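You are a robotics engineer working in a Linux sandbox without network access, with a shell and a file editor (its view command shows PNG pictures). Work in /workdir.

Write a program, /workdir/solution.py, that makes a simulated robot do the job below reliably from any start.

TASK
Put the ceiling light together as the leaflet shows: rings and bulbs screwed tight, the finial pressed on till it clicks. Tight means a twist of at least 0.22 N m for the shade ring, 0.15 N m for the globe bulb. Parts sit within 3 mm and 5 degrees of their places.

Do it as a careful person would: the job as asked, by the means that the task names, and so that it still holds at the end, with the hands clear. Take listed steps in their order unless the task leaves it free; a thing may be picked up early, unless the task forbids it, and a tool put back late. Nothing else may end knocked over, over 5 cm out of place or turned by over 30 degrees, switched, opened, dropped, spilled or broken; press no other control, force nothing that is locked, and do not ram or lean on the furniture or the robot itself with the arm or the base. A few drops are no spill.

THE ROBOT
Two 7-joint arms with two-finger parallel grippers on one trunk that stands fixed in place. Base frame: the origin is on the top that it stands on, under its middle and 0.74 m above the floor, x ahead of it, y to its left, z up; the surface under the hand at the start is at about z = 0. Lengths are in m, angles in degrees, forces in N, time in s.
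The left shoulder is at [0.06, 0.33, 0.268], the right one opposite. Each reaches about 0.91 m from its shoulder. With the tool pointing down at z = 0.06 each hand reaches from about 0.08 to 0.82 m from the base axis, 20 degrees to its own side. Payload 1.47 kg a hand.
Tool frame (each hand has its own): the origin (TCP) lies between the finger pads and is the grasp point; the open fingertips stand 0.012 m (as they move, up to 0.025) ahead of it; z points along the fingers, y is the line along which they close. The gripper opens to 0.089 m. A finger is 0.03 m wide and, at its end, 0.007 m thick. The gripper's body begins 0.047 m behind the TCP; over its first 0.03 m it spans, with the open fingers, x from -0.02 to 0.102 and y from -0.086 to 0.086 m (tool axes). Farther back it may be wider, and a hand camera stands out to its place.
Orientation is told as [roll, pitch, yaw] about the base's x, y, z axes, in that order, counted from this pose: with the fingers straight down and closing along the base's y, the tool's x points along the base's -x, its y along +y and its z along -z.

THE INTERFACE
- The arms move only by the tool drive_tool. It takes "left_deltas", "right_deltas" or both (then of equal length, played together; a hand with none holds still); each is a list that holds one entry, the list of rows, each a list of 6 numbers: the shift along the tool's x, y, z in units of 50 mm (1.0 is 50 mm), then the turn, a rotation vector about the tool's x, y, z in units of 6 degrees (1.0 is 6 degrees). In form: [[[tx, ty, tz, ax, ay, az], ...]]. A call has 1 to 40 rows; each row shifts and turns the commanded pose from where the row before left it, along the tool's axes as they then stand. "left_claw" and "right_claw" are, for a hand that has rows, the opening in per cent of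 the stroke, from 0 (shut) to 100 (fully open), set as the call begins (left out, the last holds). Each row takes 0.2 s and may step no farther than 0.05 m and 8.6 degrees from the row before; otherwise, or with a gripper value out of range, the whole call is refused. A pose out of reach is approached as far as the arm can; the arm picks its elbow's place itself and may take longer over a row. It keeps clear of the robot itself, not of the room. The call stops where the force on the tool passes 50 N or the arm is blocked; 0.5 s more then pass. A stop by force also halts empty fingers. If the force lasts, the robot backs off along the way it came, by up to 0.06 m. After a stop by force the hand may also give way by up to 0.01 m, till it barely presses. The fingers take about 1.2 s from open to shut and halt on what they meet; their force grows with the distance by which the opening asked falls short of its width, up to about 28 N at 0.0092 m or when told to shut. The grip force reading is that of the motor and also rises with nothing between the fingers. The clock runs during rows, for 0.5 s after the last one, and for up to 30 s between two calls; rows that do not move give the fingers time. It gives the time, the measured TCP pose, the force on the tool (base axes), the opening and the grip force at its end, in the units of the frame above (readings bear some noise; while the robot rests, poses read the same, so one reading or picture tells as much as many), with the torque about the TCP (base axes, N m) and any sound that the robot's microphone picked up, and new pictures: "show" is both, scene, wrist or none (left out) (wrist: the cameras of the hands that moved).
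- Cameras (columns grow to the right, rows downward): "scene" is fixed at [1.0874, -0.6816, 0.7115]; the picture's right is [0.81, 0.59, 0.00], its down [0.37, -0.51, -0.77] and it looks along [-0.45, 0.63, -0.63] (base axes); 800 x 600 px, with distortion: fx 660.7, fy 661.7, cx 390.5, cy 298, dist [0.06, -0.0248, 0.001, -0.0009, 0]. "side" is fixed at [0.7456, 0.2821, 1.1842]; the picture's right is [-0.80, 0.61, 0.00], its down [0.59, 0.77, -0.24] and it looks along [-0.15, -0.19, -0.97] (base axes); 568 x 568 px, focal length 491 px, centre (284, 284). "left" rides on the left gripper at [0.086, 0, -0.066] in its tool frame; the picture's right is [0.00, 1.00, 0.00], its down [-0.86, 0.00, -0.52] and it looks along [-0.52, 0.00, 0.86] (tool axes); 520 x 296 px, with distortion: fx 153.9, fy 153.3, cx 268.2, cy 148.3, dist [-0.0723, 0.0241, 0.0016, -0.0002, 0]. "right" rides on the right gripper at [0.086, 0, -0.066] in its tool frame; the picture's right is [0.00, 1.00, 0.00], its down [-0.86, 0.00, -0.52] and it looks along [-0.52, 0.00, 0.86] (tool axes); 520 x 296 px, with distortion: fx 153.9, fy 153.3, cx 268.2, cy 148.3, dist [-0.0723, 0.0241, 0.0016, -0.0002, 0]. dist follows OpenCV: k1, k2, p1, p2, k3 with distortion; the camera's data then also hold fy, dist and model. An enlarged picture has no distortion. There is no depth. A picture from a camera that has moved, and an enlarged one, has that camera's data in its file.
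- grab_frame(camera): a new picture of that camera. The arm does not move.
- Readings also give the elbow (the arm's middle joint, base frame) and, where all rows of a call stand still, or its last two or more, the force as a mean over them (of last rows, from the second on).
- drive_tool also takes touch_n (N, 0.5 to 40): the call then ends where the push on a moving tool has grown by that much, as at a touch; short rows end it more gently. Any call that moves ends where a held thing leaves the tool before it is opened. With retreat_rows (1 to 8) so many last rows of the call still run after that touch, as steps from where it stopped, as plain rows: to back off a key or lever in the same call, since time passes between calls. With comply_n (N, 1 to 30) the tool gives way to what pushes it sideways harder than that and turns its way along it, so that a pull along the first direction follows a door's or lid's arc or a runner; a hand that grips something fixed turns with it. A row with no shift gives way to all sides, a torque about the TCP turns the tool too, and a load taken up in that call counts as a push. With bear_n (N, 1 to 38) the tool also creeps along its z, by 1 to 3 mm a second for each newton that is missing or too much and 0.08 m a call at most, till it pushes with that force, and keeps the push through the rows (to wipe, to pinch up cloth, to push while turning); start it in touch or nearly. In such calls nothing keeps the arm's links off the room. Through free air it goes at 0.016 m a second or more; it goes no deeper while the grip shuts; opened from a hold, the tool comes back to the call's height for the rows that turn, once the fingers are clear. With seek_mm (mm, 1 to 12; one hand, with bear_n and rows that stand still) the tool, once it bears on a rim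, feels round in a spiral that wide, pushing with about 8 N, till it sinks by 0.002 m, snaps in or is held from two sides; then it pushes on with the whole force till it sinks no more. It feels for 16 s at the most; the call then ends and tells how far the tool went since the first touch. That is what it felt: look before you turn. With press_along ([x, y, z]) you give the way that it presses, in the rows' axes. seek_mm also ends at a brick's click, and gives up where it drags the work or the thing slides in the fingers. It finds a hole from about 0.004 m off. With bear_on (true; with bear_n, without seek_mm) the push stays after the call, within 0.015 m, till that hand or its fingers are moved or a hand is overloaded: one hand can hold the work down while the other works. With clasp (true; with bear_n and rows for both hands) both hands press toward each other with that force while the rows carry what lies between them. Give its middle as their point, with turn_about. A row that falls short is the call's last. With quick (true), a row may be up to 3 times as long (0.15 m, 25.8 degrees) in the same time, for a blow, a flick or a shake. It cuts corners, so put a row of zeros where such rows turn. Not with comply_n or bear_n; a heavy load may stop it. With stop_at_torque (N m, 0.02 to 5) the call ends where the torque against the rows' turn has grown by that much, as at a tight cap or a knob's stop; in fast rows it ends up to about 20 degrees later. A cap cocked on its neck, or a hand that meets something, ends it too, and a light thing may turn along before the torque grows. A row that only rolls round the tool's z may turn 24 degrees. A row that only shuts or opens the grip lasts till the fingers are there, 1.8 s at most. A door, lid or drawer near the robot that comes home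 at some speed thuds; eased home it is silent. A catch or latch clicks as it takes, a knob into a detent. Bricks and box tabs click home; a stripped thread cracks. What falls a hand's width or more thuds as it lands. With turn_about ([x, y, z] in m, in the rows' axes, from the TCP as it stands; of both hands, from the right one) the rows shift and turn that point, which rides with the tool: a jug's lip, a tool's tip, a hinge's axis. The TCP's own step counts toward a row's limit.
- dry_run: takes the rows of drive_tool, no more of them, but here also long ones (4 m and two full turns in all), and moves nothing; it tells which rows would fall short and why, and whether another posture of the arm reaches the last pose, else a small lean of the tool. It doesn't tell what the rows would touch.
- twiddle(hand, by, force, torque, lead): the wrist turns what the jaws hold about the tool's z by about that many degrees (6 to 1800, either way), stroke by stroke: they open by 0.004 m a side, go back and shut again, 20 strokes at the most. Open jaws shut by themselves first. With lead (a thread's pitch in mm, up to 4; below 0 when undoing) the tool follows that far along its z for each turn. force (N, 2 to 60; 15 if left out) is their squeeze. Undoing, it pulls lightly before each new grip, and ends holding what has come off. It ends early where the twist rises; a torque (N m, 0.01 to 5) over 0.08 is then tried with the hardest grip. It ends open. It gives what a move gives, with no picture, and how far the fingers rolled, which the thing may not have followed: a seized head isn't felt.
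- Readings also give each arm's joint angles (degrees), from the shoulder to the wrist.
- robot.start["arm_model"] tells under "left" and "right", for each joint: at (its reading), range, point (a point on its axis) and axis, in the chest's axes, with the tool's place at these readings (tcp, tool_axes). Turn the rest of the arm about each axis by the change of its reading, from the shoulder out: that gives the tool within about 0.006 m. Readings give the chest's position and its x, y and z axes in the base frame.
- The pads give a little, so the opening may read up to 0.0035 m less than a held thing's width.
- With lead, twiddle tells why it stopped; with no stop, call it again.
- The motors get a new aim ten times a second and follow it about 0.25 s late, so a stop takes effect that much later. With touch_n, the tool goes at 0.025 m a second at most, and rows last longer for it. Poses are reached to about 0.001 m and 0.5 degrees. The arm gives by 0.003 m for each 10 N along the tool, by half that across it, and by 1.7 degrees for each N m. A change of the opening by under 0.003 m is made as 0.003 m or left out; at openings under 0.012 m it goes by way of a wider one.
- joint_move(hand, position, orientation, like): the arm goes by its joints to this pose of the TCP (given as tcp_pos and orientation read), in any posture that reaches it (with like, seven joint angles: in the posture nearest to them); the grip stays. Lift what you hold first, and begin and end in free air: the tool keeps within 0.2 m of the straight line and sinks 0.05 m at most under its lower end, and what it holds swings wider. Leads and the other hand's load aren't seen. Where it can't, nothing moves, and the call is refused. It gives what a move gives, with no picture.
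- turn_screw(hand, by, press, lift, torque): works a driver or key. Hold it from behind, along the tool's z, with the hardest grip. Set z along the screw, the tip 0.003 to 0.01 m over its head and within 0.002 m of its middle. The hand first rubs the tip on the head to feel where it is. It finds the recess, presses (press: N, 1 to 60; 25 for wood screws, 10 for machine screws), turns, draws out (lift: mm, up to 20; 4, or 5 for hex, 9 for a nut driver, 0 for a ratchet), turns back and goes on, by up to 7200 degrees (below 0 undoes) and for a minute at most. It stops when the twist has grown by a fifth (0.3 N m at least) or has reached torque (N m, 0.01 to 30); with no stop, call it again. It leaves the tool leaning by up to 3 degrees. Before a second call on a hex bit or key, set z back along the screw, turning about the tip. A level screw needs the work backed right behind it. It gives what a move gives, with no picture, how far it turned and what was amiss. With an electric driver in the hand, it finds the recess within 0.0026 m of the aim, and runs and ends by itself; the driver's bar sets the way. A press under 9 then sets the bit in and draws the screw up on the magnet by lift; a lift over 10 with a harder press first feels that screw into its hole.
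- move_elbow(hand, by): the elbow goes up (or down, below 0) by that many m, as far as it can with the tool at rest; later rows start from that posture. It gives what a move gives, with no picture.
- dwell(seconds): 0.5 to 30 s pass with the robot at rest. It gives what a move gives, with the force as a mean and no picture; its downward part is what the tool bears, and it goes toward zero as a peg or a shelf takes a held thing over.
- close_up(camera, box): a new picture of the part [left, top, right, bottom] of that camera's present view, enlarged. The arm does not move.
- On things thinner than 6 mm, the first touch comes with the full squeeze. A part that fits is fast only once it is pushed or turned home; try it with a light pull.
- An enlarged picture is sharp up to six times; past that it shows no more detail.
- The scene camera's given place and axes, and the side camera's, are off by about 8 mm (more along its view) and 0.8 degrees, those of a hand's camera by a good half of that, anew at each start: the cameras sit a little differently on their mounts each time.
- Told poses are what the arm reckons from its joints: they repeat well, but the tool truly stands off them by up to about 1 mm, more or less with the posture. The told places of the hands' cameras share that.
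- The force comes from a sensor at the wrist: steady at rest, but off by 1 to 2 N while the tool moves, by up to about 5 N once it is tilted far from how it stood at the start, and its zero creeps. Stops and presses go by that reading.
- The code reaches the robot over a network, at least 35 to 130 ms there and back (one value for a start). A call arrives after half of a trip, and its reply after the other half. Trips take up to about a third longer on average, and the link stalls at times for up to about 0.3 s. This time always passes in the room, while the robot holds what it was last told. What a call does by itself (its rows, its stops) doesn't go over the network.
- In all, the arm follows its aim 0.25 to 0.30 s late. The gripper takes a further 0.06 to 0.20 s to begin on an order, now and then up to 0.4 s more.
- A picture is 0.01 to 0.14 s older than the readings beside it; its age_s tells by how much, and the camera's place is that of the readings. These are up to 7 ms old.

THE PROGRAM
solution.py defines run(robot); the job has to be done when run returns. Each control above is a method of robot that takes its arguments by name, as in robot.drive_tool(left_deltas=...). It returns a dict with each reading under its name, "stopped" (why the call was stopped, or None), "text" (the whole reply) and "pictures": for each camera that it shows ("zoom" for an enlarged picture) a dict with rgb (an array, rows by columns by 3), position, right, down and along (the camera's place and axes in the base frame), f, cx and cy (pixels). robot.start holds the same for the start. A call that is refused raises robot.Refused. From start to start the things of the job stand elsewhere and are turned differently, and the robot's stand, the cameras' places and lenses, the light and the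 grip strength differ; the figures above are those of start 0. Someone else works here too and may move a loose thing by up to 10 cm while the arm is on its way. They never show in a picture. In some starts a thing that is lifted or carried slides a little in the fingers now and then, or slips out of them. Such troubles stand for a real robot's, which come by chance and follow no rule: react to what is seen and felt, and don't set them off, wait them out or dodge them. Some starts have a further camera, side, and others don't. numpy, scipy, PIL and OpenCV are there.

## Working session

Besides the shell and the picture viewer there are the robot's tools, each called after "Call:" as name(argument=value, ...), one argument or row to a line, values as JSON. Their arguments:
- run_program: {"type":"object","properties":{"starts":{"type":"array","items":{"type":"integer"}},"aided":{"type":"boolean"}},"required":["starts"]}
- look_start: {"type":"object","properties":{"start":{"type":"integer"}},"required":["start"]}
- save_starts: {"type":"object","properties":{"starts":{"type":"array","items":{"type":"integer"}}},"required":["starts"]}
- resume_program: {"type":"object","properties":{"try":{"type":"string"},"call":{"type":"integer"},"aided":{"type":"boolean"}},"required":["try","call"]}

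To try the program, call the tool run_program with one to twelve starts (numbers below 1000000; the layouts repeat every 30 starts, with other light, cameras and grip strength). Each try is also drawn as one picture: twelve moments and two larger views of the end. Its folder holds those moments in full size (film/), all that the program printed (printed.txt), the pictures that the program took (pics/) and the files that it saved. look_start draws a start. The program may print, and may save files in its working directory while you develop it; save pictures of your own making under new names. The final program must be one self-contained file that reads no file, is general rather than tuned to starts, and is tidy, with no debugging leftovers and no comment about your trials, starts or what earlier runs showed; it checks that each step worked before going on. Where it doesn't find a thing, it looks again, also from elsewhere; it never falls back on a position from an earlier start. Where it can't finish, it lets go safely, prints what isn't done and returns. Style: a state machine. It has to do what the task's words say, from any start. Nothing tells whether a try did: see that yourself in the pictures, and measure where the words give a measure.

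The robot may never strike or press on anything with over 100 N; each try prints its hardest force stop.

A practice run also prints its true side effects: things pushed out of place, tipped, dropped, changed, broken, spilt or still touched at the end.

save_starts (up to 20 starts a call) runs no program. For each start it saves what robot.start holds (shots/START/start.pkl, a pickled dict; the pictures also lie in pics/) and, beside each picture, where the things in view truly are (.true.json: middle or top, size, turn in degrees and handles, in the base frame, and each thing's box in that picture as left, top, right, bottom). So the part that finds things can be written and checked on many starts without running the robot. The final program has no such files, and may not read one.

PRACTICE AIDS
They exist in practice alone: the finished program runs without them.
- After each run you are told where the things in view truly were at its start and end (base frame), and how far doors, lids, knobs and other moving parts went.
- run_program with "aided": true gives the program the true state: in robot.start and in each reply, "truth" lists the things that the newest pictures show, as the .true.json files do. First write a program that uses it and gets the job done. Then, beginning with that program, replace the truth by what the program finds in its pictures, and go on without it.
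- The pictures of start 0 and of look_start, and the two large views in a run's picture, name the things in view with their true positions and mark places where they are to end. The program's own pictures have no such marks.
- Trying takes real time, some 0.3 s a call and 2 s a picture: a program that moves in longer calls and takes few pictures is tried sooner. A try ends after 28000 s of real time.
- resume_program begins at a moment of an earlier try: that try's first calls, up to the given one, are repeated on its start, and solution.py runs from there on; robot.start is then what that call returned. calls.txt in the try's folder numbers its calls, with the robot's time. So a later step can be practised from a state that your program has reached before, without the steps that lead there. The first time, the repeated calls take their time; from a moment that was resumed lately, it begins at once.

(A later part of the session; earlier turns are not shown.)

View /workdir/runs/033_start145/film.png

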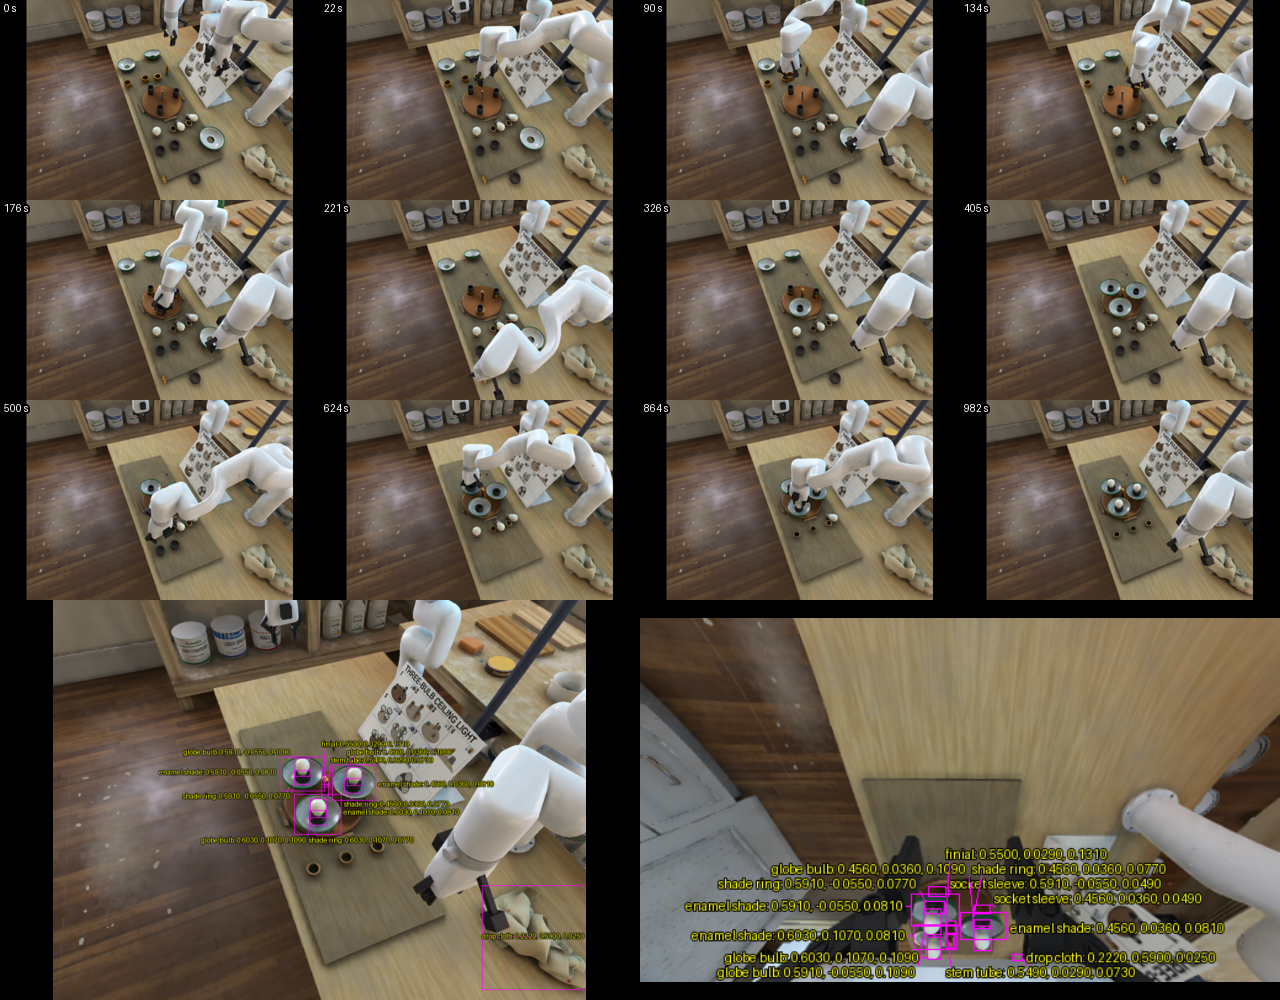

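Call:
run_program(
  starts=[120,121,122,123,124,125,126,127,128,129],
)

```text
start 120: the program ran to its end; ended at 1205 s after 649 calls; force stops 0; side effects: none; picture: runs/034_start120/film.png
truly, at the start (base frame, m): socket sleeve middle [0.677, -0.224, 0.029], turned -97.0 degrees; enamel shade middle [0.67, -0.354, 0.028], turned -174.0 degrees; socket sleeve middle [0.579, -0.155, 0.029], turned 167.0 degrees; enamel shade middle [0.412, -0.362, 0.028], turned 81.0 degrees; socket sleeve middle [0.498, -0.208, 0.029], turned 48.0 degrees; enamel shade middle [0.436, 0.458, 0.028], turned -39.0 degrees; stem tube middle [0.425, -0.185, 0.053], turned 90.0 degrees; shade ring middle [0.574, 0.323, 0.02], turned 4.0 degrees; shade ring middle [0.569, 0.421, 0.02], turned 92.0 degrees; shade ring middle [0.68, 0.325, 0.02], turned 90.0 degrees; globe bulb middle [0.431, 0.211, 0.031], turned -75.0 degrees; globe bulb middle [0.565, 0.235, 0.05], turned 90.0 degrees; globe bulb middle [0.498, 0.268, 0.031], turned 66.0 degrees; finial middle [0.67, 0.461, 0.023], turned -35.0 degrees; light leaflet middle [0.213, 0.012, 0.133], turned 101.0 degrees; lamp canopy middle [0.55, 0.03, 0.068], turned 90.0 degrees
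truly, at the end (base frame, m): socket sleeve middle [0.592, -0.054, 0.049], turned -101.0 degrees; enamel shade middle [0.458, 0.037, 0.081], turned -61.0 degrees; socket sleeve middle [0.457, 0.036, 0.049], turned -153.0 degrees; enamel shade middle [0.594, -0.053, 0.081], turned 17.0 degrees; socket sleeve middle [0.603, 0.108, 0.049], turned 30.0 degrees; enamel shade middle [0.603, 0.109, 0.081], turned 168.0 degrees; stem tube middle [0.551, 0.031, 0.073], turned 127.0 degrees; shade ring middle [0.457, 0.037, 0.077], turned 170.0 degrees; shade ring middle [0.604, 0.108, 0.077], turned 155.0 degrees; shade ring middle [0.592, -0.054, 0.077], turned -70.0 degrees; globe bulb middle [0.457, 0.037, 0.109], turned 145.0 degrees; globe bulb middle [0.604, 0.108, 0.109], turned -68.0 degrees; globe bulb middle [0.592, -0.054, 0.109], turned -159.0 degrees; finial middle [0.551, 0.03, 0.131], turned 104.0 degrees; drop cloth middle [0.222, 0.59, 0.025], its own corners [[0.142, 0.687, 0.007], [0.19, 0.593, 0.001], [0.141, 0.512, 0.04], [0.304, 0.586, 0.003]], 16% lying open
Fitted: socket sleeve, seated.
Fitted: socket sleeve, seated.
Fitted: socket sleeve, seated.
Fitted: stem tube, seated.
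Fitted: finial, clicked home.
Fitted: enamel shade, seated.
Fitted: enamel shade, seated.
Fitted: enamel shade, seated.
Fitted: shade ring, tightened to 0.46 N m.
Fitted: shade ring, tightened to 0.41 N m.
Fitted: shade ring, tightened to 0.42 N m.
Fitted: globe bulb, tightened to 0.24 N m.
Fitted: globe bulb, tightened to 0.24 N m.
Fitted: globe bulb, tightened to 0.23 N m.
The light is put together.

start 121: the program ran to its end; ended at 1012 s after 589 calls; force stops 0; side effects: none; picture: runs/034_start121/film.png
truly, at the start (base frame, m): socket sleeve middle [0.692, -0.229, 0.029], turned -52.0 degrees; enamel shade middle [0.666, -0.468, 0.026], turned 72.0 degrees; socket sleeve middle [0.588, -0.235, 0.029], turned 90.0 degrees; enamel shade middle [0.423, -0.39, 0.028], turned -171.0 degrees; socket sleeve middle [0.505, -0.26, 0.029], turned 94.0 degrees; enamel shade middle [0.467, 0.335, 0.028], turned 90.0 degrees; stem tube middle [0.425, -0.235, 0.053], turned 90.0 degrees; shade ring middle [0.577, 0.263, 0.02], turned 175.0 degrees; shade ring middle [0.652, 0.433, 0.016], turned 29.0 degrees; shade ring middle [0.68, 0.275, 0.02], turned 90.0 degrees; globe bulb middle [0.665, 0.185, 0.05], turned 90.0 degrees; globe bulb middle [0.565, 0.185, 0.05], turned 90.0 degrees; globe bulb middle [0.465, 0.185, 0.05], turned 90.0 degrees; finial middle [0.68, 0.362, 0.029], turned 90.0 degrees; lamp canopy middle [0.55, -0.02, 0.068], turned 90.0 degrees; light leaflet middle [0.226, -0.033, 0.133], turned 90.0 degrees
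truly, at the end (base frame, m): socket sleeve middle [0.455, -0.013, 0.049], turned -25.0 degrees; enamel shade middle [0.456, -0.014, 0.081], turned -155.0 degrees; socket sleeve middle [0.602, 0.059, 0.049], turned 116.0 degrees; enamel shade middle [0.591, -0.104, 0.081], turned 166.0 degrees; socket sleeve middle [0.592, -0.104, 0.049], turned 134.0 degrees; enamel shade middle [0.603, 0.057, 0.081], turned 84.0 degrees; stem tube middle [0.549, -0.02, 0.073], turned 83.0 degrees; shade ring middle [0.591, -0.104, 0.077], turned -35.0 degrees; shade ring middle [0.602, 0.058, 0.077], turned 61.0 degrees; shade ring middle [0.456, -0.013, 0.077], turned -123.0 degrees; globe bulb middle [0.456, -0.013, 0.109], turned 159.0 degrees; globe bulb middle [0.602, 0.058, 0.109], turned -67.0 degrees; globe bulb middle [0.591, -0.104, 0.109], turned -114.0 degrees; finial middle [0.55, -0.02, 0.131], turned 10.0 degrees; drop cloth middle [0.222, 0.54, 0.025], its own corners [[0.142, 0.637, 0.007], [0.19, 0.543, 0.001], [0.141, 0.462, 0.04], [0.304, 0.536, 0.003]], 16% lying open
Fitted: socket sleeve, seated.
Fitted: socket sleeve, seated.
Fitted: socket sleeve, seated.
Fitted: stem tube, seated.
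Fitted: finial, clicked home.
Fitted: enamel shade, seated.
Fitted: enamel shade, seated.
Fitted: enamel shade, seated.
Fitted: shade ring, tightened to 0.45 N m.
Fitted: shade ring, tightened to 0.43 N m.
Fitted: shade ring, tightened to 0.46 N m.
Fitted: globe bulb, tightened to 0.24 N m.
Fitted: globe bulb, tightened to 0.23 N m.
Fitted: globe bulb, tightened to 0.23 N m.
The light is put together.

start 122: the program ran to its end; ended at 1062 s after 602 calls; force stops 0; side effects: none; picture: runs/034_start122/film.png
truly, at the start (base frame, m): socket sleeve middle [0.711, -0.167, 0.029], turned 141.0 degrees; enamel shade middle [0.637, -0.291, 0.028], turned 90.0 degrees; socket sleeve middle [0.588, -0.185, 0.029], turned 90.0 degrees; enamel shade middle [0.421, -0.382, 0.028], turned -171.0 degrees; socket sleeve middle [0.506, -0.185, 0.029], turned 90.0 degrees; enamel shade middle [0.432, 0.415, 0.028], turned -115.0 degrees; stem tube middle [0.425, -0.185, 0.053], turned 90.0 degrees; shade ring middle [0.595, 0.325, 0.02], turned 90.0 degrees; shade ring middle [0.567, 0.41, 0.02], turned 173.0 degrees; shade ring middle [0.519, 0.224, 0.02], turned -145.0 degrees; globe bulb middle [0.665, 0.235, 0.05], turned 90.0 degrees; globe bulb middle [0.424, 0.293, 0.031], turned 127.0 degrees; globe bulb middle [0.437, 0.209, 0.031], turned -79.0 degrees; finial middle [0.724, 0.41, 0.023], turned 48.0 degrees; light leaflet middle [0.208, -0.038, 0.133], turned 82.0 degrees; lamp canopy middle [0.55, 0.03, 0.068], turned 90.0 degrees
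truly, at the end (base frame, m): socket sleeve middle [0.598, 0.112, 0.049], turned 155.0 degrees; enamel shade middle [0.455, 0.031, 0.081], turned -151.0 degrees; socket sleeve middle [0.596, -0.051, 0.049], turned 89.0 degrees; enamel shade middle [0.596, -0.051, 0.081], turned -8.0 degrees; socket sleeve middle [0.456, 0.03, 0.049], turned 118.0 degrees; enamel shade middle [0.598, 0.111, 0.081], turned -117.0 degrees; stem tube middle [0.55, 0.03, 0.073], turned 54.0 degrees; shade ring middle [0.456, 0.031, 0.077], turned 125.0 degrees; shade ring middle [0.596, -0.051, 0.077], turned -46.0 degrees; shade ring middle [0.597, 0.112, 0.077], turned -23.0 degrees; globe bulb middle [0.456, 0.031, 0.109], turned -98.0 degrees; globe bulb middle [0.597, 0.112, 0.109], turned -52.0 degrees; globe bulb middle [0.596, -0.051, 0.109], turned -114.0 degrees; finial middle [0.55, 0.031, 0.131], turned 115.0 degrees; drop cloth middle [0.222, 0.59, 0.025], its own corners [[0.142, 0.687, 0.007], [0.19, 0.593, 0.001], [0.141, 0.512, 0.04], [0.304, 0.586, 0.003]], 16% lying open
Fitted: socket sleeve, seated.
Fitted: socket sleeve, seated.
Fitted: socket sleeve, seated.
Fitted: stem tube, seated.
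Fitted: finial, clicked home.
Fitted: enamel shade, seated.
Fitted: enamel shade, seated.
Fitted: enamel shade, seated.
Fitted: shade ring, tightened to 0.40 N m.
Fitted: shade ring, tightened to 0.42 N m.
Fitted: shade ring, tightened to 0.54 N m.
Fitted: globe bulb, tightened to 0.24 N m.
Fitted: globe bulb, tightened to 0.23 N m.
Fitted: globe bulb, tightened to 0.24 N m.
The light is put together.

start 123: the program ran to its end; ended at 1006 s after 600 calls; force stops 0; side effects: none; picture: runs/034_start123/film.png
truly, at the start (base frame, m): socket sleeve middle [0.719, -0.198, 0.029], turned 7.0 degrees; enamel shade middle [0.649, -0.38, 0.028], turned 30.0 degrees; socket sleeve middle [0.601, -0.197, 0.029], turned -93.0 degrees; enamel shade middle [0.44, -0.296, 0.028], turned -91.0 degrees; socket sleeve middle [0.506, -0.185, 0.029], turned 90.0 degrees; enamel shade middle [0.412, 0.436, 0.028], turned 169.0 degrees; stem tube middle [0.425, -0.185, 0.053], turned 90.0 degrees; shade ring middle [0.595, 0.325, 0.02], turned 90.0 degrees; shade ring middle [0.606, 0.507, 0.008], turned 90.0 degrees; shade ring middle [0.68, 0.325, 0.02], turned 90.0 degrees; globe bulb middle [0.665, 0.235, 0.05], turned 90.0 degrees; globe bulb middle [0.605, 0.255, 0.031], turned -3.0 degrees; globe bulb middle [0.413, 0.29, 0.031], turned 157.0 degrees; finial middle [0.686, 0.449, 0.023], turned -43.0 degrees; light leaflet middle [0.202, -0.059, 0.133], turned 95.0 degrees; lamp canopy middle [0.55, 0.03, 0.068], turned 90.0 degrees
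truly, at the end (base frame, m): socket sleeve middle [0.593, -0.052, 0.049], turned 6.0 degrees; enamel shade middle [0.455, 0.035, 0.081], turned 146.0 degrees; socket sleeve middle [0.455, 0.034, 0.049], turned -96.0 degrees; enamel shade middle [0.594, -0.053, 0.081], turned -152.0 degrees; socket sleeve middle [0.599, 0.11, 0.049], turned 133.0 degrees; enamel shade middle [0.598, 0.111, 0.081], turned 164.0 degrees; stem tube middle [0.549, 0.03, 0.073], turned 56.0 degrees; shade ring middle [0.455, 0.034, 0.077], turned -116.0 degrees; shade ring middle [0.593, -0.052, 0.077], turned -116.0 degrees; shade ring middle [0.599, 0.11, 0.077], turned 154.0 degrees; globe bulb middle [0.455, 0.034, 0.109], turned -83.0 degrees; globe bulb middle [0.599, 0.11, 0.109], turned 68.0 degrees; globe bulb middle [0.593, -0.052, 0.109], turned -107.0 degrees; finial middle [0.549, 0.031, 0.131], turned 67.0 degrees; drop cloth middle [0.222, 0.59, 0.025], its own corners [[0.142, 0.687, 0.007], [0.19, 0.593, 0.001], [0.141, 0.512, 0.04], [0.304, 0.586, 0.003]], 16% lying open
Fitted: socket sleeve, seated.
Fitted: socket sleeve, seated.
Fitted: socket sleeve, seated.
Fitted: stem tube, seated.
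Fitted: finial, clicked home.
Fitted: enamel shade, seated.
Fitted: enamel shade, seated.
Fitted: enamel shade, seated.
Fitted: shade ring, tightened to 0.43 N m.
Fitted: shade ring, tightened to 0.48 N m.
Fitted: shade ring, tightened to 0.41 N m.
Fitted: globe bulb, tightened to 0.23 N m.
Fitted: globe bulb, tightened to 0.24 N m.
Fitted: globe bulb, tightened to 0.23 N m.
The light is put together.

start 124: the program ran to its end; ended at 1023 s after 585 calls; force stops 0; side effects: none; picture: runs/034_start124/film.png
truly, at the start (base frame, m): socket sleeve middle [0.71, -0.211, 0.029], turned -145.0 degrees; enamel shade middle [0.668, -0.385, 0.028], turned -110.0 degrees; socket sleeve middle [0.619, -0.164, 0.029], turned -166.0 degrees; enamel shade middle [0.429, -0.417, 0.026], turned 177.0 degrees; socket sleeve middle [0.502, -0.167, 0.029], turned -169.0 degrees; enamel shade middle [0.456, 0.45, 0.028], turned 1.0 degrees; stem tube middle [0.425, -0.185, 0.053], turned 90.0 degrees; shade ring middle [0.595, 0.325, 0.02], turned 90.0 degrees; shade ring middle [0.635, 0.497, 0.008], turned 138.0 degrees; shade ring middle [0.681, 0.312, 0.02], turned 153.0 degrees; globe bulb middle [0.665, 0.235, 0.05], turned 90.0 degrees; globe bulb middle [0.565, 0.235, 0.05], turned 90.0 degrees; globe bulb middle [0.486, 0.265, 0.031], turned -80.0 degrees; finial middle [0.688, 0.375, 0.023], turned -60.0 degrees; lamp canopy middle [0.55, 0.03, 0.068], turned 90.0 degrees; light leaflet middle [0.217, 0.012, 0.133], turned 96.0 degrees
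truly, at the end (base frame, m): socket sleeve middle [0.456, 0.037, 0.049], turned -90.0 degrees; enamel shade middle [0.456, 0.037, 0.081], turned -50.0 degrees; socket sleeve middle [0.59, -0.055, 0.049], turned -156.0 degrees; enamel shade middle [0.59, -0.056, 0.081], turned 113.0 degrees; socket sleeve middle [0.603, 0.108, 0.049], turned 169.0 degrees; enamel shade middle [0.603, 0.107, 0.081], turned 176.0 degrees; stem tube middle [0.549, 0.03, 0.073], turned 51.0 degrees; shade ring middle [0.59, -0.055, 0.077], turned -162.0 degrees; shade ring middle [0.456, 0.037, 0.077], turned -26.0 degrees; shade ring middle [0.603, 0.107, 0.077], turned 153.0 degrees; globe bulb middle [0.456, 0.037, 0.109], turned -120.0 degrees; globe bulb middle [0.603, 0.107, 0.109], turned 157.0 degrees; globe bulb middle [0.59, -0.055, 0.109], turned 139.0 degrees; finial middle [0.549, 0.03, 0.131], turned -149.0 degrees; drop cloth middle [0.222, 0.59, 0.025], its own corners [[0.142, 0.687, 0.007], [0.19, 0.593, 0.001], [0.141, 0.512, 0.04], [0.304, 0.586, 0.003]], 16% lying open
Fitted: socket sleeve, seated.
Fitted: socket sleeve, seated.
Fitted: socket sleeve, seated.
Fitted: stem tube, seated.
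Fitted: finial, clicked home.
Fitted: enamel shade, seated.
Fitted: enamel shade, seated.
Fitted: enamel shade, seated.
Fitted: shade ring, tightened to 0.44 N m.
Fitted: shade ring, tightened to 0.44 N m.
Fitted: shade ring, tightened to 0.42 N m.
Fitted: globe bulb, tightened to 0.23 N m.
Fitted: globe bulb, tightened to 0.24 N m.
Fitted: globe bulb, tightened to 0.23 N m.
The light is put together.

start 125: the program ran to its end; ended at 1074 s after 651 calls; force stops 0; side effects: none; picture: runs/034_start125/film.png
truly, at the start (base frame, m): socket sleeve middle [0.667, -0.221, 0.029], turned 87.0 degrees; enamel shade middle [0.645, -0.393, 0.028], turned 69.0 degrees; socket sleeve middle [0.588, -0.185, 0.029], turned 90.0 degrees; enamel shade middle [0.395, -0.384, 0.028], turned -124.0 degrees; socket sleeve middle [0.501, -0.16, 0.029], turned -154.0 degrees; enamel shade middle [0.414, 0.375, 0.028], turned 5.0 degrees; stem tube middle [0.425, -0.185, 0.053], turned 90.0 degrees; shade ring middle [0.595, 0.325, 0.02], turned 90.0 degrees; shade ring middle [0.623, 0.468, 0.02], turned -82.0 degrees; shade ring middle [0.68, 0.325, 0.02], turned 90.0 degrees; globe bulb middle [0.635, 0.274, 0.031], turned 103.0 degrees; globe bulb middle [0.565, 0.235, 0.05], turned 90.0 degrees; globe bulb middle [0.391, 0.266, 0.028], turned 123.0 degrees; finial middle [0.707, 0.132, 0.023], turned 31.0 degrees; light leaflet middle [0.225, -0.042, 0.133], turned 80.0 degrees; drop cloth middle [0.222, 0.59, 0.025], its own corners [[0.142, 0.687, 0.007], [0.19, 0.593, 0.001], [0.141, 0.512, 0.04], [0.304, 0.586, 0.003]], 16% lying open
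truly, at the end (base frame, m): socket sleeve middle [0.456, 0.031, 0.049], turned 97.0 degrees; enamel shade middle [0.456, 0.03, 0.081], turned -173.0 degrees; socket sleeve middle [0.596, -0.053, 0.049], turned 105.0 degrees; enamel shade middle [0.596, -0.053, 0.081], turned 175.0 degrees; socket sleeve middle [0.599, 0.11, 0.049], turned -111.0 degrees; enamel shade middle [0.598, 0.111, 0.081], turned -1.0 degrees; stem tube middle [0.55, 0.03, 0.073], turned 130.0 degrees; shade ring middle [0.456, 0.031, 0.077], turned -101.0 degrees; shade ring middle [0.596, -0.053, 0.077], turned 43.0 degrees; shade ring middle [0.598, 0.11, 0.077], turned 108.0 degrees; globe bulb middle [0.456, 0.031, 0.109], turned 116.0 degrees; globe bulb middle [0.598, 0.11, 0.109], turned -37.0 degrees; globe bulb middle [0.596, -0.053, 0.109], turned 70.0 degrees; finial middle [0.55, 0.03, 0.131], turned 66.0 degrees; drop cloth middle [0.222, 0.59, 0.025], its own corners [[0.142, 0.687, 0.007], [0.19, 0.593, 0.001], [0.141, 0.512, 0.04], [0.304, 0.586, 0.003]], 16% lying open
Fitted: socket sleeve, seated.
Fitted: socket sleeve, seated.
Fitted: socket sleeve, seated.
Fitted: stem tube, seated.
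Fitted: finial, clicked home.
Fitted: enamel shade, seated.
Fitted: enamel shade, seated.
Fitted: enamel shade, seated.
Fitted: shade ring, tightened to 0.45 N m.
Fitted: shade ring, tightened to 0.45 N m.
Fitted: shade ring, tightened to 0.41 N m.
Fitted: globe bulb, tightened to 0.24 N m.
Fitted: globe bulb, tightened to 0.24 N m.
Fitted: globe bulb, tightened to 0.23 N m.
The light is put together.

start 126: the program ran to its end; ended at 1110 s after 645 calls; force stops 0; side effects: none; picture: runs/034_start126/film.png
truly, at the start (base frame, m): socket sleeve middle [0.724, -0.083, 0.029], turned -160.0 degrees; enamel shade middle [0.674, -0.398, 0.028], turned -53.0 degrees; socket sleeve middle [0.599, -0.243, 0.029], turned 176.0 degrees; enamel shade middle [0.41, -0.331, 0.028], turned 159.0 degrees; socket sleeve middle [0.682, -0.238, 0.029], turned -129.0 degrees; enamel shade middle [0.418, 0.376, 0.028], turned -143.0 degrees; stem tube middle [0.425, -0.185, 0.053], turned 90.0 degrees; shade ring middle [0.595, 0.325, 0.02], turned 90.0 degrees; shade ring middle [0.589, 0.468, 0.02], turned 156.0 degrees; shade ring middle [0.68, 0.325, 0.02], turned 90.0 degrees; globe bulb middle [0.665, 0.235, 0.05], turned 90.0 degrees; globe bulb middle [0.565, 0.235, 0.05], turned 90.0 degrees; globe bulb middle [0.423, 0.236, 0.031], turned -1.0 degrees; finial middle [0.719, 0.399, 0.023], turned -51.0 degrees; lamp canopy middle [0.55, 0.03, 0.068], turned 90.0 degrees; drop cloth middle [0.222, 0.59, 0.025], its own corners [[0.142, 0.687, 0.007], [0.19, 0.593, 0.001], [0.141, 0.512, 0.04], [0.304, 0.586, 0.003]], 16% lying open
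truly, at the end (base frame, m): socket sleeve middle [0.598, 0.113, 0.049], turned -101.0 degrees; enamel shade middle [0.457, 0.033, 0.081], turned 64.0 degrees; socket sleeve middle [0.457, 0.032, 0.049], turned -155.0 degrees; enamel shade middle [0.598, -0.05, 0.081], turned 95.0 degrees; socket sleeve middle [0.598, -0.05, 0.049], turned -100.0 degrees; enamel shade middle [0.598, 0.113, 0.081], turned 81.0 degrees; stem tube middle [0.55, 0.032, 0.073], turned 127.0 degrees; shade ring middle [0.457, 0.031, 0.077], turned -73.0 degrees; shade ring middle [0.597, -0.051, 0.077], turned 71.0 degrees; shade ring middle [0.598, 0.112, 0.077], turned -54.0 degrees; globe bulb middle [0.457, 0.031, 0.109], turned -129.0 degrees; globe bulb middle [0.598, 0.112, 0.109], turned 112.0 degrees; globe bulb middle [0.597, -0.051, 0.109], turned 155.0 degrees; finial middle [0.551, 0.031, 0.131], turned -128.0 degrees; drop cloth middle [0.222, 0.59, 0.025], its own corners [[0.142, 0.687, 0.007], [0.19, 0.593, 0.001], [0.141, 0.512, 0.04], [0.304, 0.586, 0.003]], 16% lying open
Fitted: socket sleeve, seated.
Fitted: socket sleeve, seated.
Fitted: socket sleeve, seated.
Fitted: stem tube, seated.
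Fitted: finial, clicked home.
Fitted: enamel shade, seated.
Fitted: enamel shade, seated.
Fitted: enamel shade, seated.
Fitted: shade ring, tightened to 0.46 N m.
Fitted: shade ring, tightened to 0.41 N m.
Fitted: shade ring, tightened to 0.48 N m.
Fitted: globe bulb, tightened to 0.23 N m.
Fitted: globe bulb, tightened to 0.25 N m.
Fitted: globe bulb, tightened to 0.24 N m.
The light is put together.

start 127: the program ran to its end; ended at 999 s after 589 calls; force stops 0; side effects: none; picture: runs/034_start127/film.png
truly, at the start (base frame, m): socket sleeve middle [0.682, -0.159, 0.029], turned 123.0 degrees; enamel shade middle [0.578, -0.408, 0.028], turned -105.0 degrees; socket sleeve middle [0.589, -0.169, 0.029], turned 128.0 degrees; enamel shade middle [0.386, -0.313, 0.028], turned 75.0 degrees; socket sleeve middle [0.506, -0.185, 0.029], turned 90.0 degrees; enamel shade middle [0.428, 0.38, 0.028], turned -152.0 degrees; stem tube middle [0.425, -0.185, 0.053], turned 90.0 degrees; shade ring middle [0.582, 0.329, 0.02], turned 106.0 degrees; shade ring middle [0.653, 0.445, 0.02], turned 97.0 degrees; shade ring middle [0.683, 0.314, 0.02], turned 3.0 degrees; globe bulb middle [0.665, 0.235, 0.05], turned 90.0 degrees; globe bulb middle [0.587, 0.266, 0.031], turned 113.0 degrees; globe bulb middle [0.426, 0.238, 0.031], turned -2.0 degrees; finial middle [0.713, 0.423, 0.023], turned -81.0 degrees; light leaflet middle [0.214, 0.01, 0.133], turned 84.0 degrees; drop cloth middle [0.222, 0.59, 0.025], its own corners [[0.142, 0.687, 0.007], [0.19, 0.593, 0.001], [0.141, 0.512, 0.04], [0.304, 0.586, 0.003]], 16% lying open
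truly, at the end (base frame, m): socket sleeve middle [0.595, -0.053, 0.049], turned 135.0 degrees; enamel shade middle [0.458, 0.035, 0.081], turned -109.0 degrees; socket sleeve middle [0.458, 0.036, 0.049], turned 170.0 degrees; enamel shade middle [0.595, -0.053, 0.081], turned 28.0 degrees; socket sleeve middle [0.601, 0.11, 0.049], turned 102.0 degrees; enamel shade middle [0.602, 0.109, 0.081], turned -156.0 degrees; stem tube middle [0.551, 0.03, 0.073], turned 52.0 degrees; shade ring middle [0.457, 0.035, 0.077], turned -68.0 degrees; shade ring middle [0.602, 0.11, 0.077], turned 83.0 degrees; shade ring middle [0.595, -0.053, 0.077], turned 174.0 degrees; globe bulb middle [0.457, 0.035, 0.109], turned -83.0 degrees; globe bulb middle [0.602, 0.11, 0.109], turned 110.0 degrees; globe bulb middle [0.595, -0.053, 0.109], turned 35.0 degrees; finial middle [0.551, 0.031, 0.131], turned 93.0 degrees; drop cloth middle [0.222, 0.59, 0.025], its own corners [[0.142, 0.687, 0.007], [0.19, 0.593, 0.001], [0.141, 0.512, 0.04], [0.304, 0.586, 0.003]], 16% lying open
Fitted: socket sleeve, seated.
Fitted: socket sleeve, seated.
Fitted: socket sleeve, seated.
Fitted: stem tube, seated.
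Fitted: finial, clicked home.
Fitted: enamel shade, seated.
Fitted: enamel shade, seated.
Fitted: enamel shade, seated.
Fitted: shade ring, tightened to 0.45 N m.
Fitted: shade ring, tightened to 0.46 N m.
Fitted: shade ring, tightened to 0.43 N m.
Fitted: globe bulb, tightened to 0.23 N m.
Fitted: globe bulb, tightened to 0.24 N m.
Fitted: globe bulb, tightened to 0.24 N m.
The light is put together.

start 128: the program ran to its end; ended at 983 s after 621 calls; force stops 0; side effects: none; picture: runs/034_start128/film.png
truly, at the start (base frame, m): socket sleeve middle [0.723, -0.199, 0.029], turned 112.0 degrees; enamel shade middle [0.656, -0.37, 0.028], turned 144.0 degrees; socket sleeve middle [0.602, -0.211, 0.029], turned 179.0 degrees; enamel shade middle [0.378, -0.355, 0.026], turned 47.0 degrees; socket sleeve middle [0.519, -0.185, 0.029], turned -69.0 degrees; enamel shade middle [0.487, 0.439, 0.028], turned 95.0 degrees; stem tube middle [0.425, -0.185, 0.053], turned 90.0 degrees; shade ring middle [0.595, 0.325, 0.02], turned 90.0 degrees; shade ring middle [0.35, 0.308, 0.008], turned -161.0 degrees; shade ring middle [0.68, 0.325, 0.02], turned 90.0 degrees; globe bulb middle [0.496, 0.318, 0.031], turned -155.0 degrees; globe bulb middle [0.525, 0.22, 0.031], turned -107.0 degrees; globe bulb middle [0.407, 0.226, 0.031], turned -34.0 degrees; finial middle [0.705, 0.263, 0.023], turned 174.0 degrees; light leaflet middle [0.232, 0.02, 0.133], turned 91.0 degrees; lamp canopy middle [0.55, 0.03, 0.068], turned 90.0 degrees
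truly, at the end (base frame, m): socket sleeve middle [0.455, 0.036, 0.049], turned 124.0 degrees; enamel shade middle [0.455, 0.037, 0.081], turned -162.0 degrees; socket sleeve middle [0.6, 0.109, 0.049], turned 147.0 degrees; enamel shade middle [0.592, -0.053, 0.081], turned -4.0 degrees; socket sleeve middle [0.591, -0.053, 0.049], turned -43.0 degrees; enamel shade middle [0.602, 0.109, 0.081], turned 153.0 degrees; stem tube middle [0.55, 0.031, 0.073], turned 90.0 degrees; shade ring middle [0.455, 0.036, 0.077], turned -140.0 degrees; shade ring middle [0.591, -0.053, 0.077], turned -33.0 degrees; shade ring middle [0.601, 0.109, 0.077], turned 109.0 degrees; globe bulb middle [0.455, 0.036, 0.109], turned -148.0 degrees; globe bulb middle [0.601, 0.109, 0.109], turned 130.0 degrees; globe bulb middle [0.591, -0.053, 0.109], turned 127.0 degrees; finial middle [0.549, 0.031, 0.131], turned 82.0 degrees; drop cloth middle [0.222, 0.59, 0.025], its own corners [[0.142, 0.687, 0.007], [0.19, 0.593, 0.001], [0.141, 0.512, 0.04], [0.304, 0.586, 0.003]], 16% lying open
Fitted: socket sleeve, seated.
Fitted: socket sleeve, seated.
Fitted: socket sleeve, seated.
Fitted: stem tube, seated.
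Fitted: finial, clicked home.
Fitted: enamel shade, seated.
Fitted: enamel shade, seated.
Fitted: enamel shade, seated.
Fitted: shade ring, tightened to 0.47 N m.
Fitted: shade ring, tightened to 0.42 N m.
Fitted: shade ring, tightened to 0.42 N m.
Fitted: globe bulb, tightened to 0.24 N m.
Fitted: globe bulb, tightened to 0.24 N m.
Fitted: globe bulb, tightened to 0.23 N m.
The light is put together.

start 129: the program ran to its end; ended at 1019 s after 614 calls; force stops 0; side effects: none; picture: runs/034_start129/film.png
truly, at the start (base frame, m): socket sleeve middle [0.671, -0.195, 0.029], turned -111.0 degrees; enamel shade middle [0.629, -0.414, 0.028], turned 1.0 degrees; socket sleeve middle [0.592, -0.268, 0.029], turned -82.0 degrees; enamel shade middle [0.454, -0.474, 0.025], turned -87.0 degrees; socket sleeve middle [0.506, -0.235, 0.029], turned 90.0 degrees; enamel shade middle [0.428, 0.383, 0.028], turned -159.0 degrees; stem tube middle [0.425, -0.235, 0.053], turned 90.0 degrees; shade ring middle [0.595, 0.275, 0.02], turned 90.0 degrees; shade ring middle [0.594, 0.447, 0.014], turned -30.0 degrees; shade ring middle [0.68, 0.275, 0.02], turned 90.0 degrees; globe bulb middle [0.629, 0.215, 0.031], turned 117.0 degrees; globe bulb middle [0.364, 0.234, 0.019], turned 159.0 degrees; globe bulb middle [0.489, 0.218, 0.031], turned -125.0 degrees; finial middle [0.683, 0.334, 0.023], turned 42.0 degrees; lamp canopy middle [0.55, -0.02, 0.068], turned 90.0 degrees; light leaflet middle [0.197, 0.017, 0.133], turned 88.0 degrees
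truly, at the end (base frame, m): socket sleeve middle [0.593, -0.104, 0.049], turned -99.0 degrees; enamel shade middle [0.456, -0.017, 0.081], turned 59.0 degrees; socket sleeve middle [0.456, -0.016, 0.049], turned -71.0 degrees; enamel shade middle [0.593, -0.105, 0.081], turned -14.0 degrees; socket sleeve middle [0.601, 0.059, 0.049], turned 57.0 degrees; enamel shade middle [0.6, 0.058, 0.081], turned -56.0 degrees; stem tube middle [0.549, -0.02, 0.073], turned 88.0 degrees; shade ring middle [0.456, -0.016, 0.077], turned 108.0 degrees; shade ring middle [0.593, -0.103, 0.077], turned -174.0 degrees; shade ring middle [0.6, 0.059, 0.077], turned 138.0 degrees; globe bulb middle [0.456, -0.016, 0.109], turned 79.0 degrees; globe bulb middle [0.6, 0.059, 0.109], turned 127.0 degrees; globe bulb middle [0.593, -0.103, 0.109], turned 115.0 degrees; finial middle [0.55, -0.02, 0.131], turned 93.0 degrees; drop cloth middle [0.222, 0.54, 0.025], its own corners [[0.142, 0.637, 0.007], [0.19, 0.543, 0.001], [0.141, 0.462, 0.04], [0.304, 0.536, 0.003]], 16% lying open
Fitted: socket sleeve, seated.
Fitted: socket sleeve, seated.
Fitted: socket sleeve, seated.
Fitted: stem tube, seated.
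Fitted: finial, clicked home.
Fitted: enamel shade, seated.
Fitted: enamel shade, seated.
Fitted: enamel shade, seated.
Fitted: shade ring, tightened to 0.49 N m.
Fitted: shade ring, tightened to 0.42 N m.
Fitted: shade ring, tightened to 0.44 N m.
Fitted: globe bulb, tightened to 0.24 N m.
Fitted: globe bulb, tightened to 0.23 N m.
Fitted: globe bulb, tightened to 0.24 N m.
The light is put together.
```

```bash
cd /workdir; for d in runs/033_* runs/034_*; do n=$(grep dwell $d/calls.txt | awk '{printf "#%s@%ds ",$1,$2}'); [ -n "$n" ] && echo "${d#runs/}: $n"; done
```

```text
033_start140: #40@80s #107@183s 
033_start141: #212@347s #230@373s 
033_start143: #40@81s 
033_start144: #64@122s 
033_start146: #88@147s 
033_start149: #142@229s 
034_start120: #135@232s #361@630s #364@640s #367@651s #370@661s #373@672s #376@684s #379@695s #382@706s #385@718s #388@730s #391@742s 
034_start121: #117@200s #227@348s 
034_start123: #136@233s 
034_start124: #40@83s 
034_start125: #134@244s 
034_start128: #210@315s 
```

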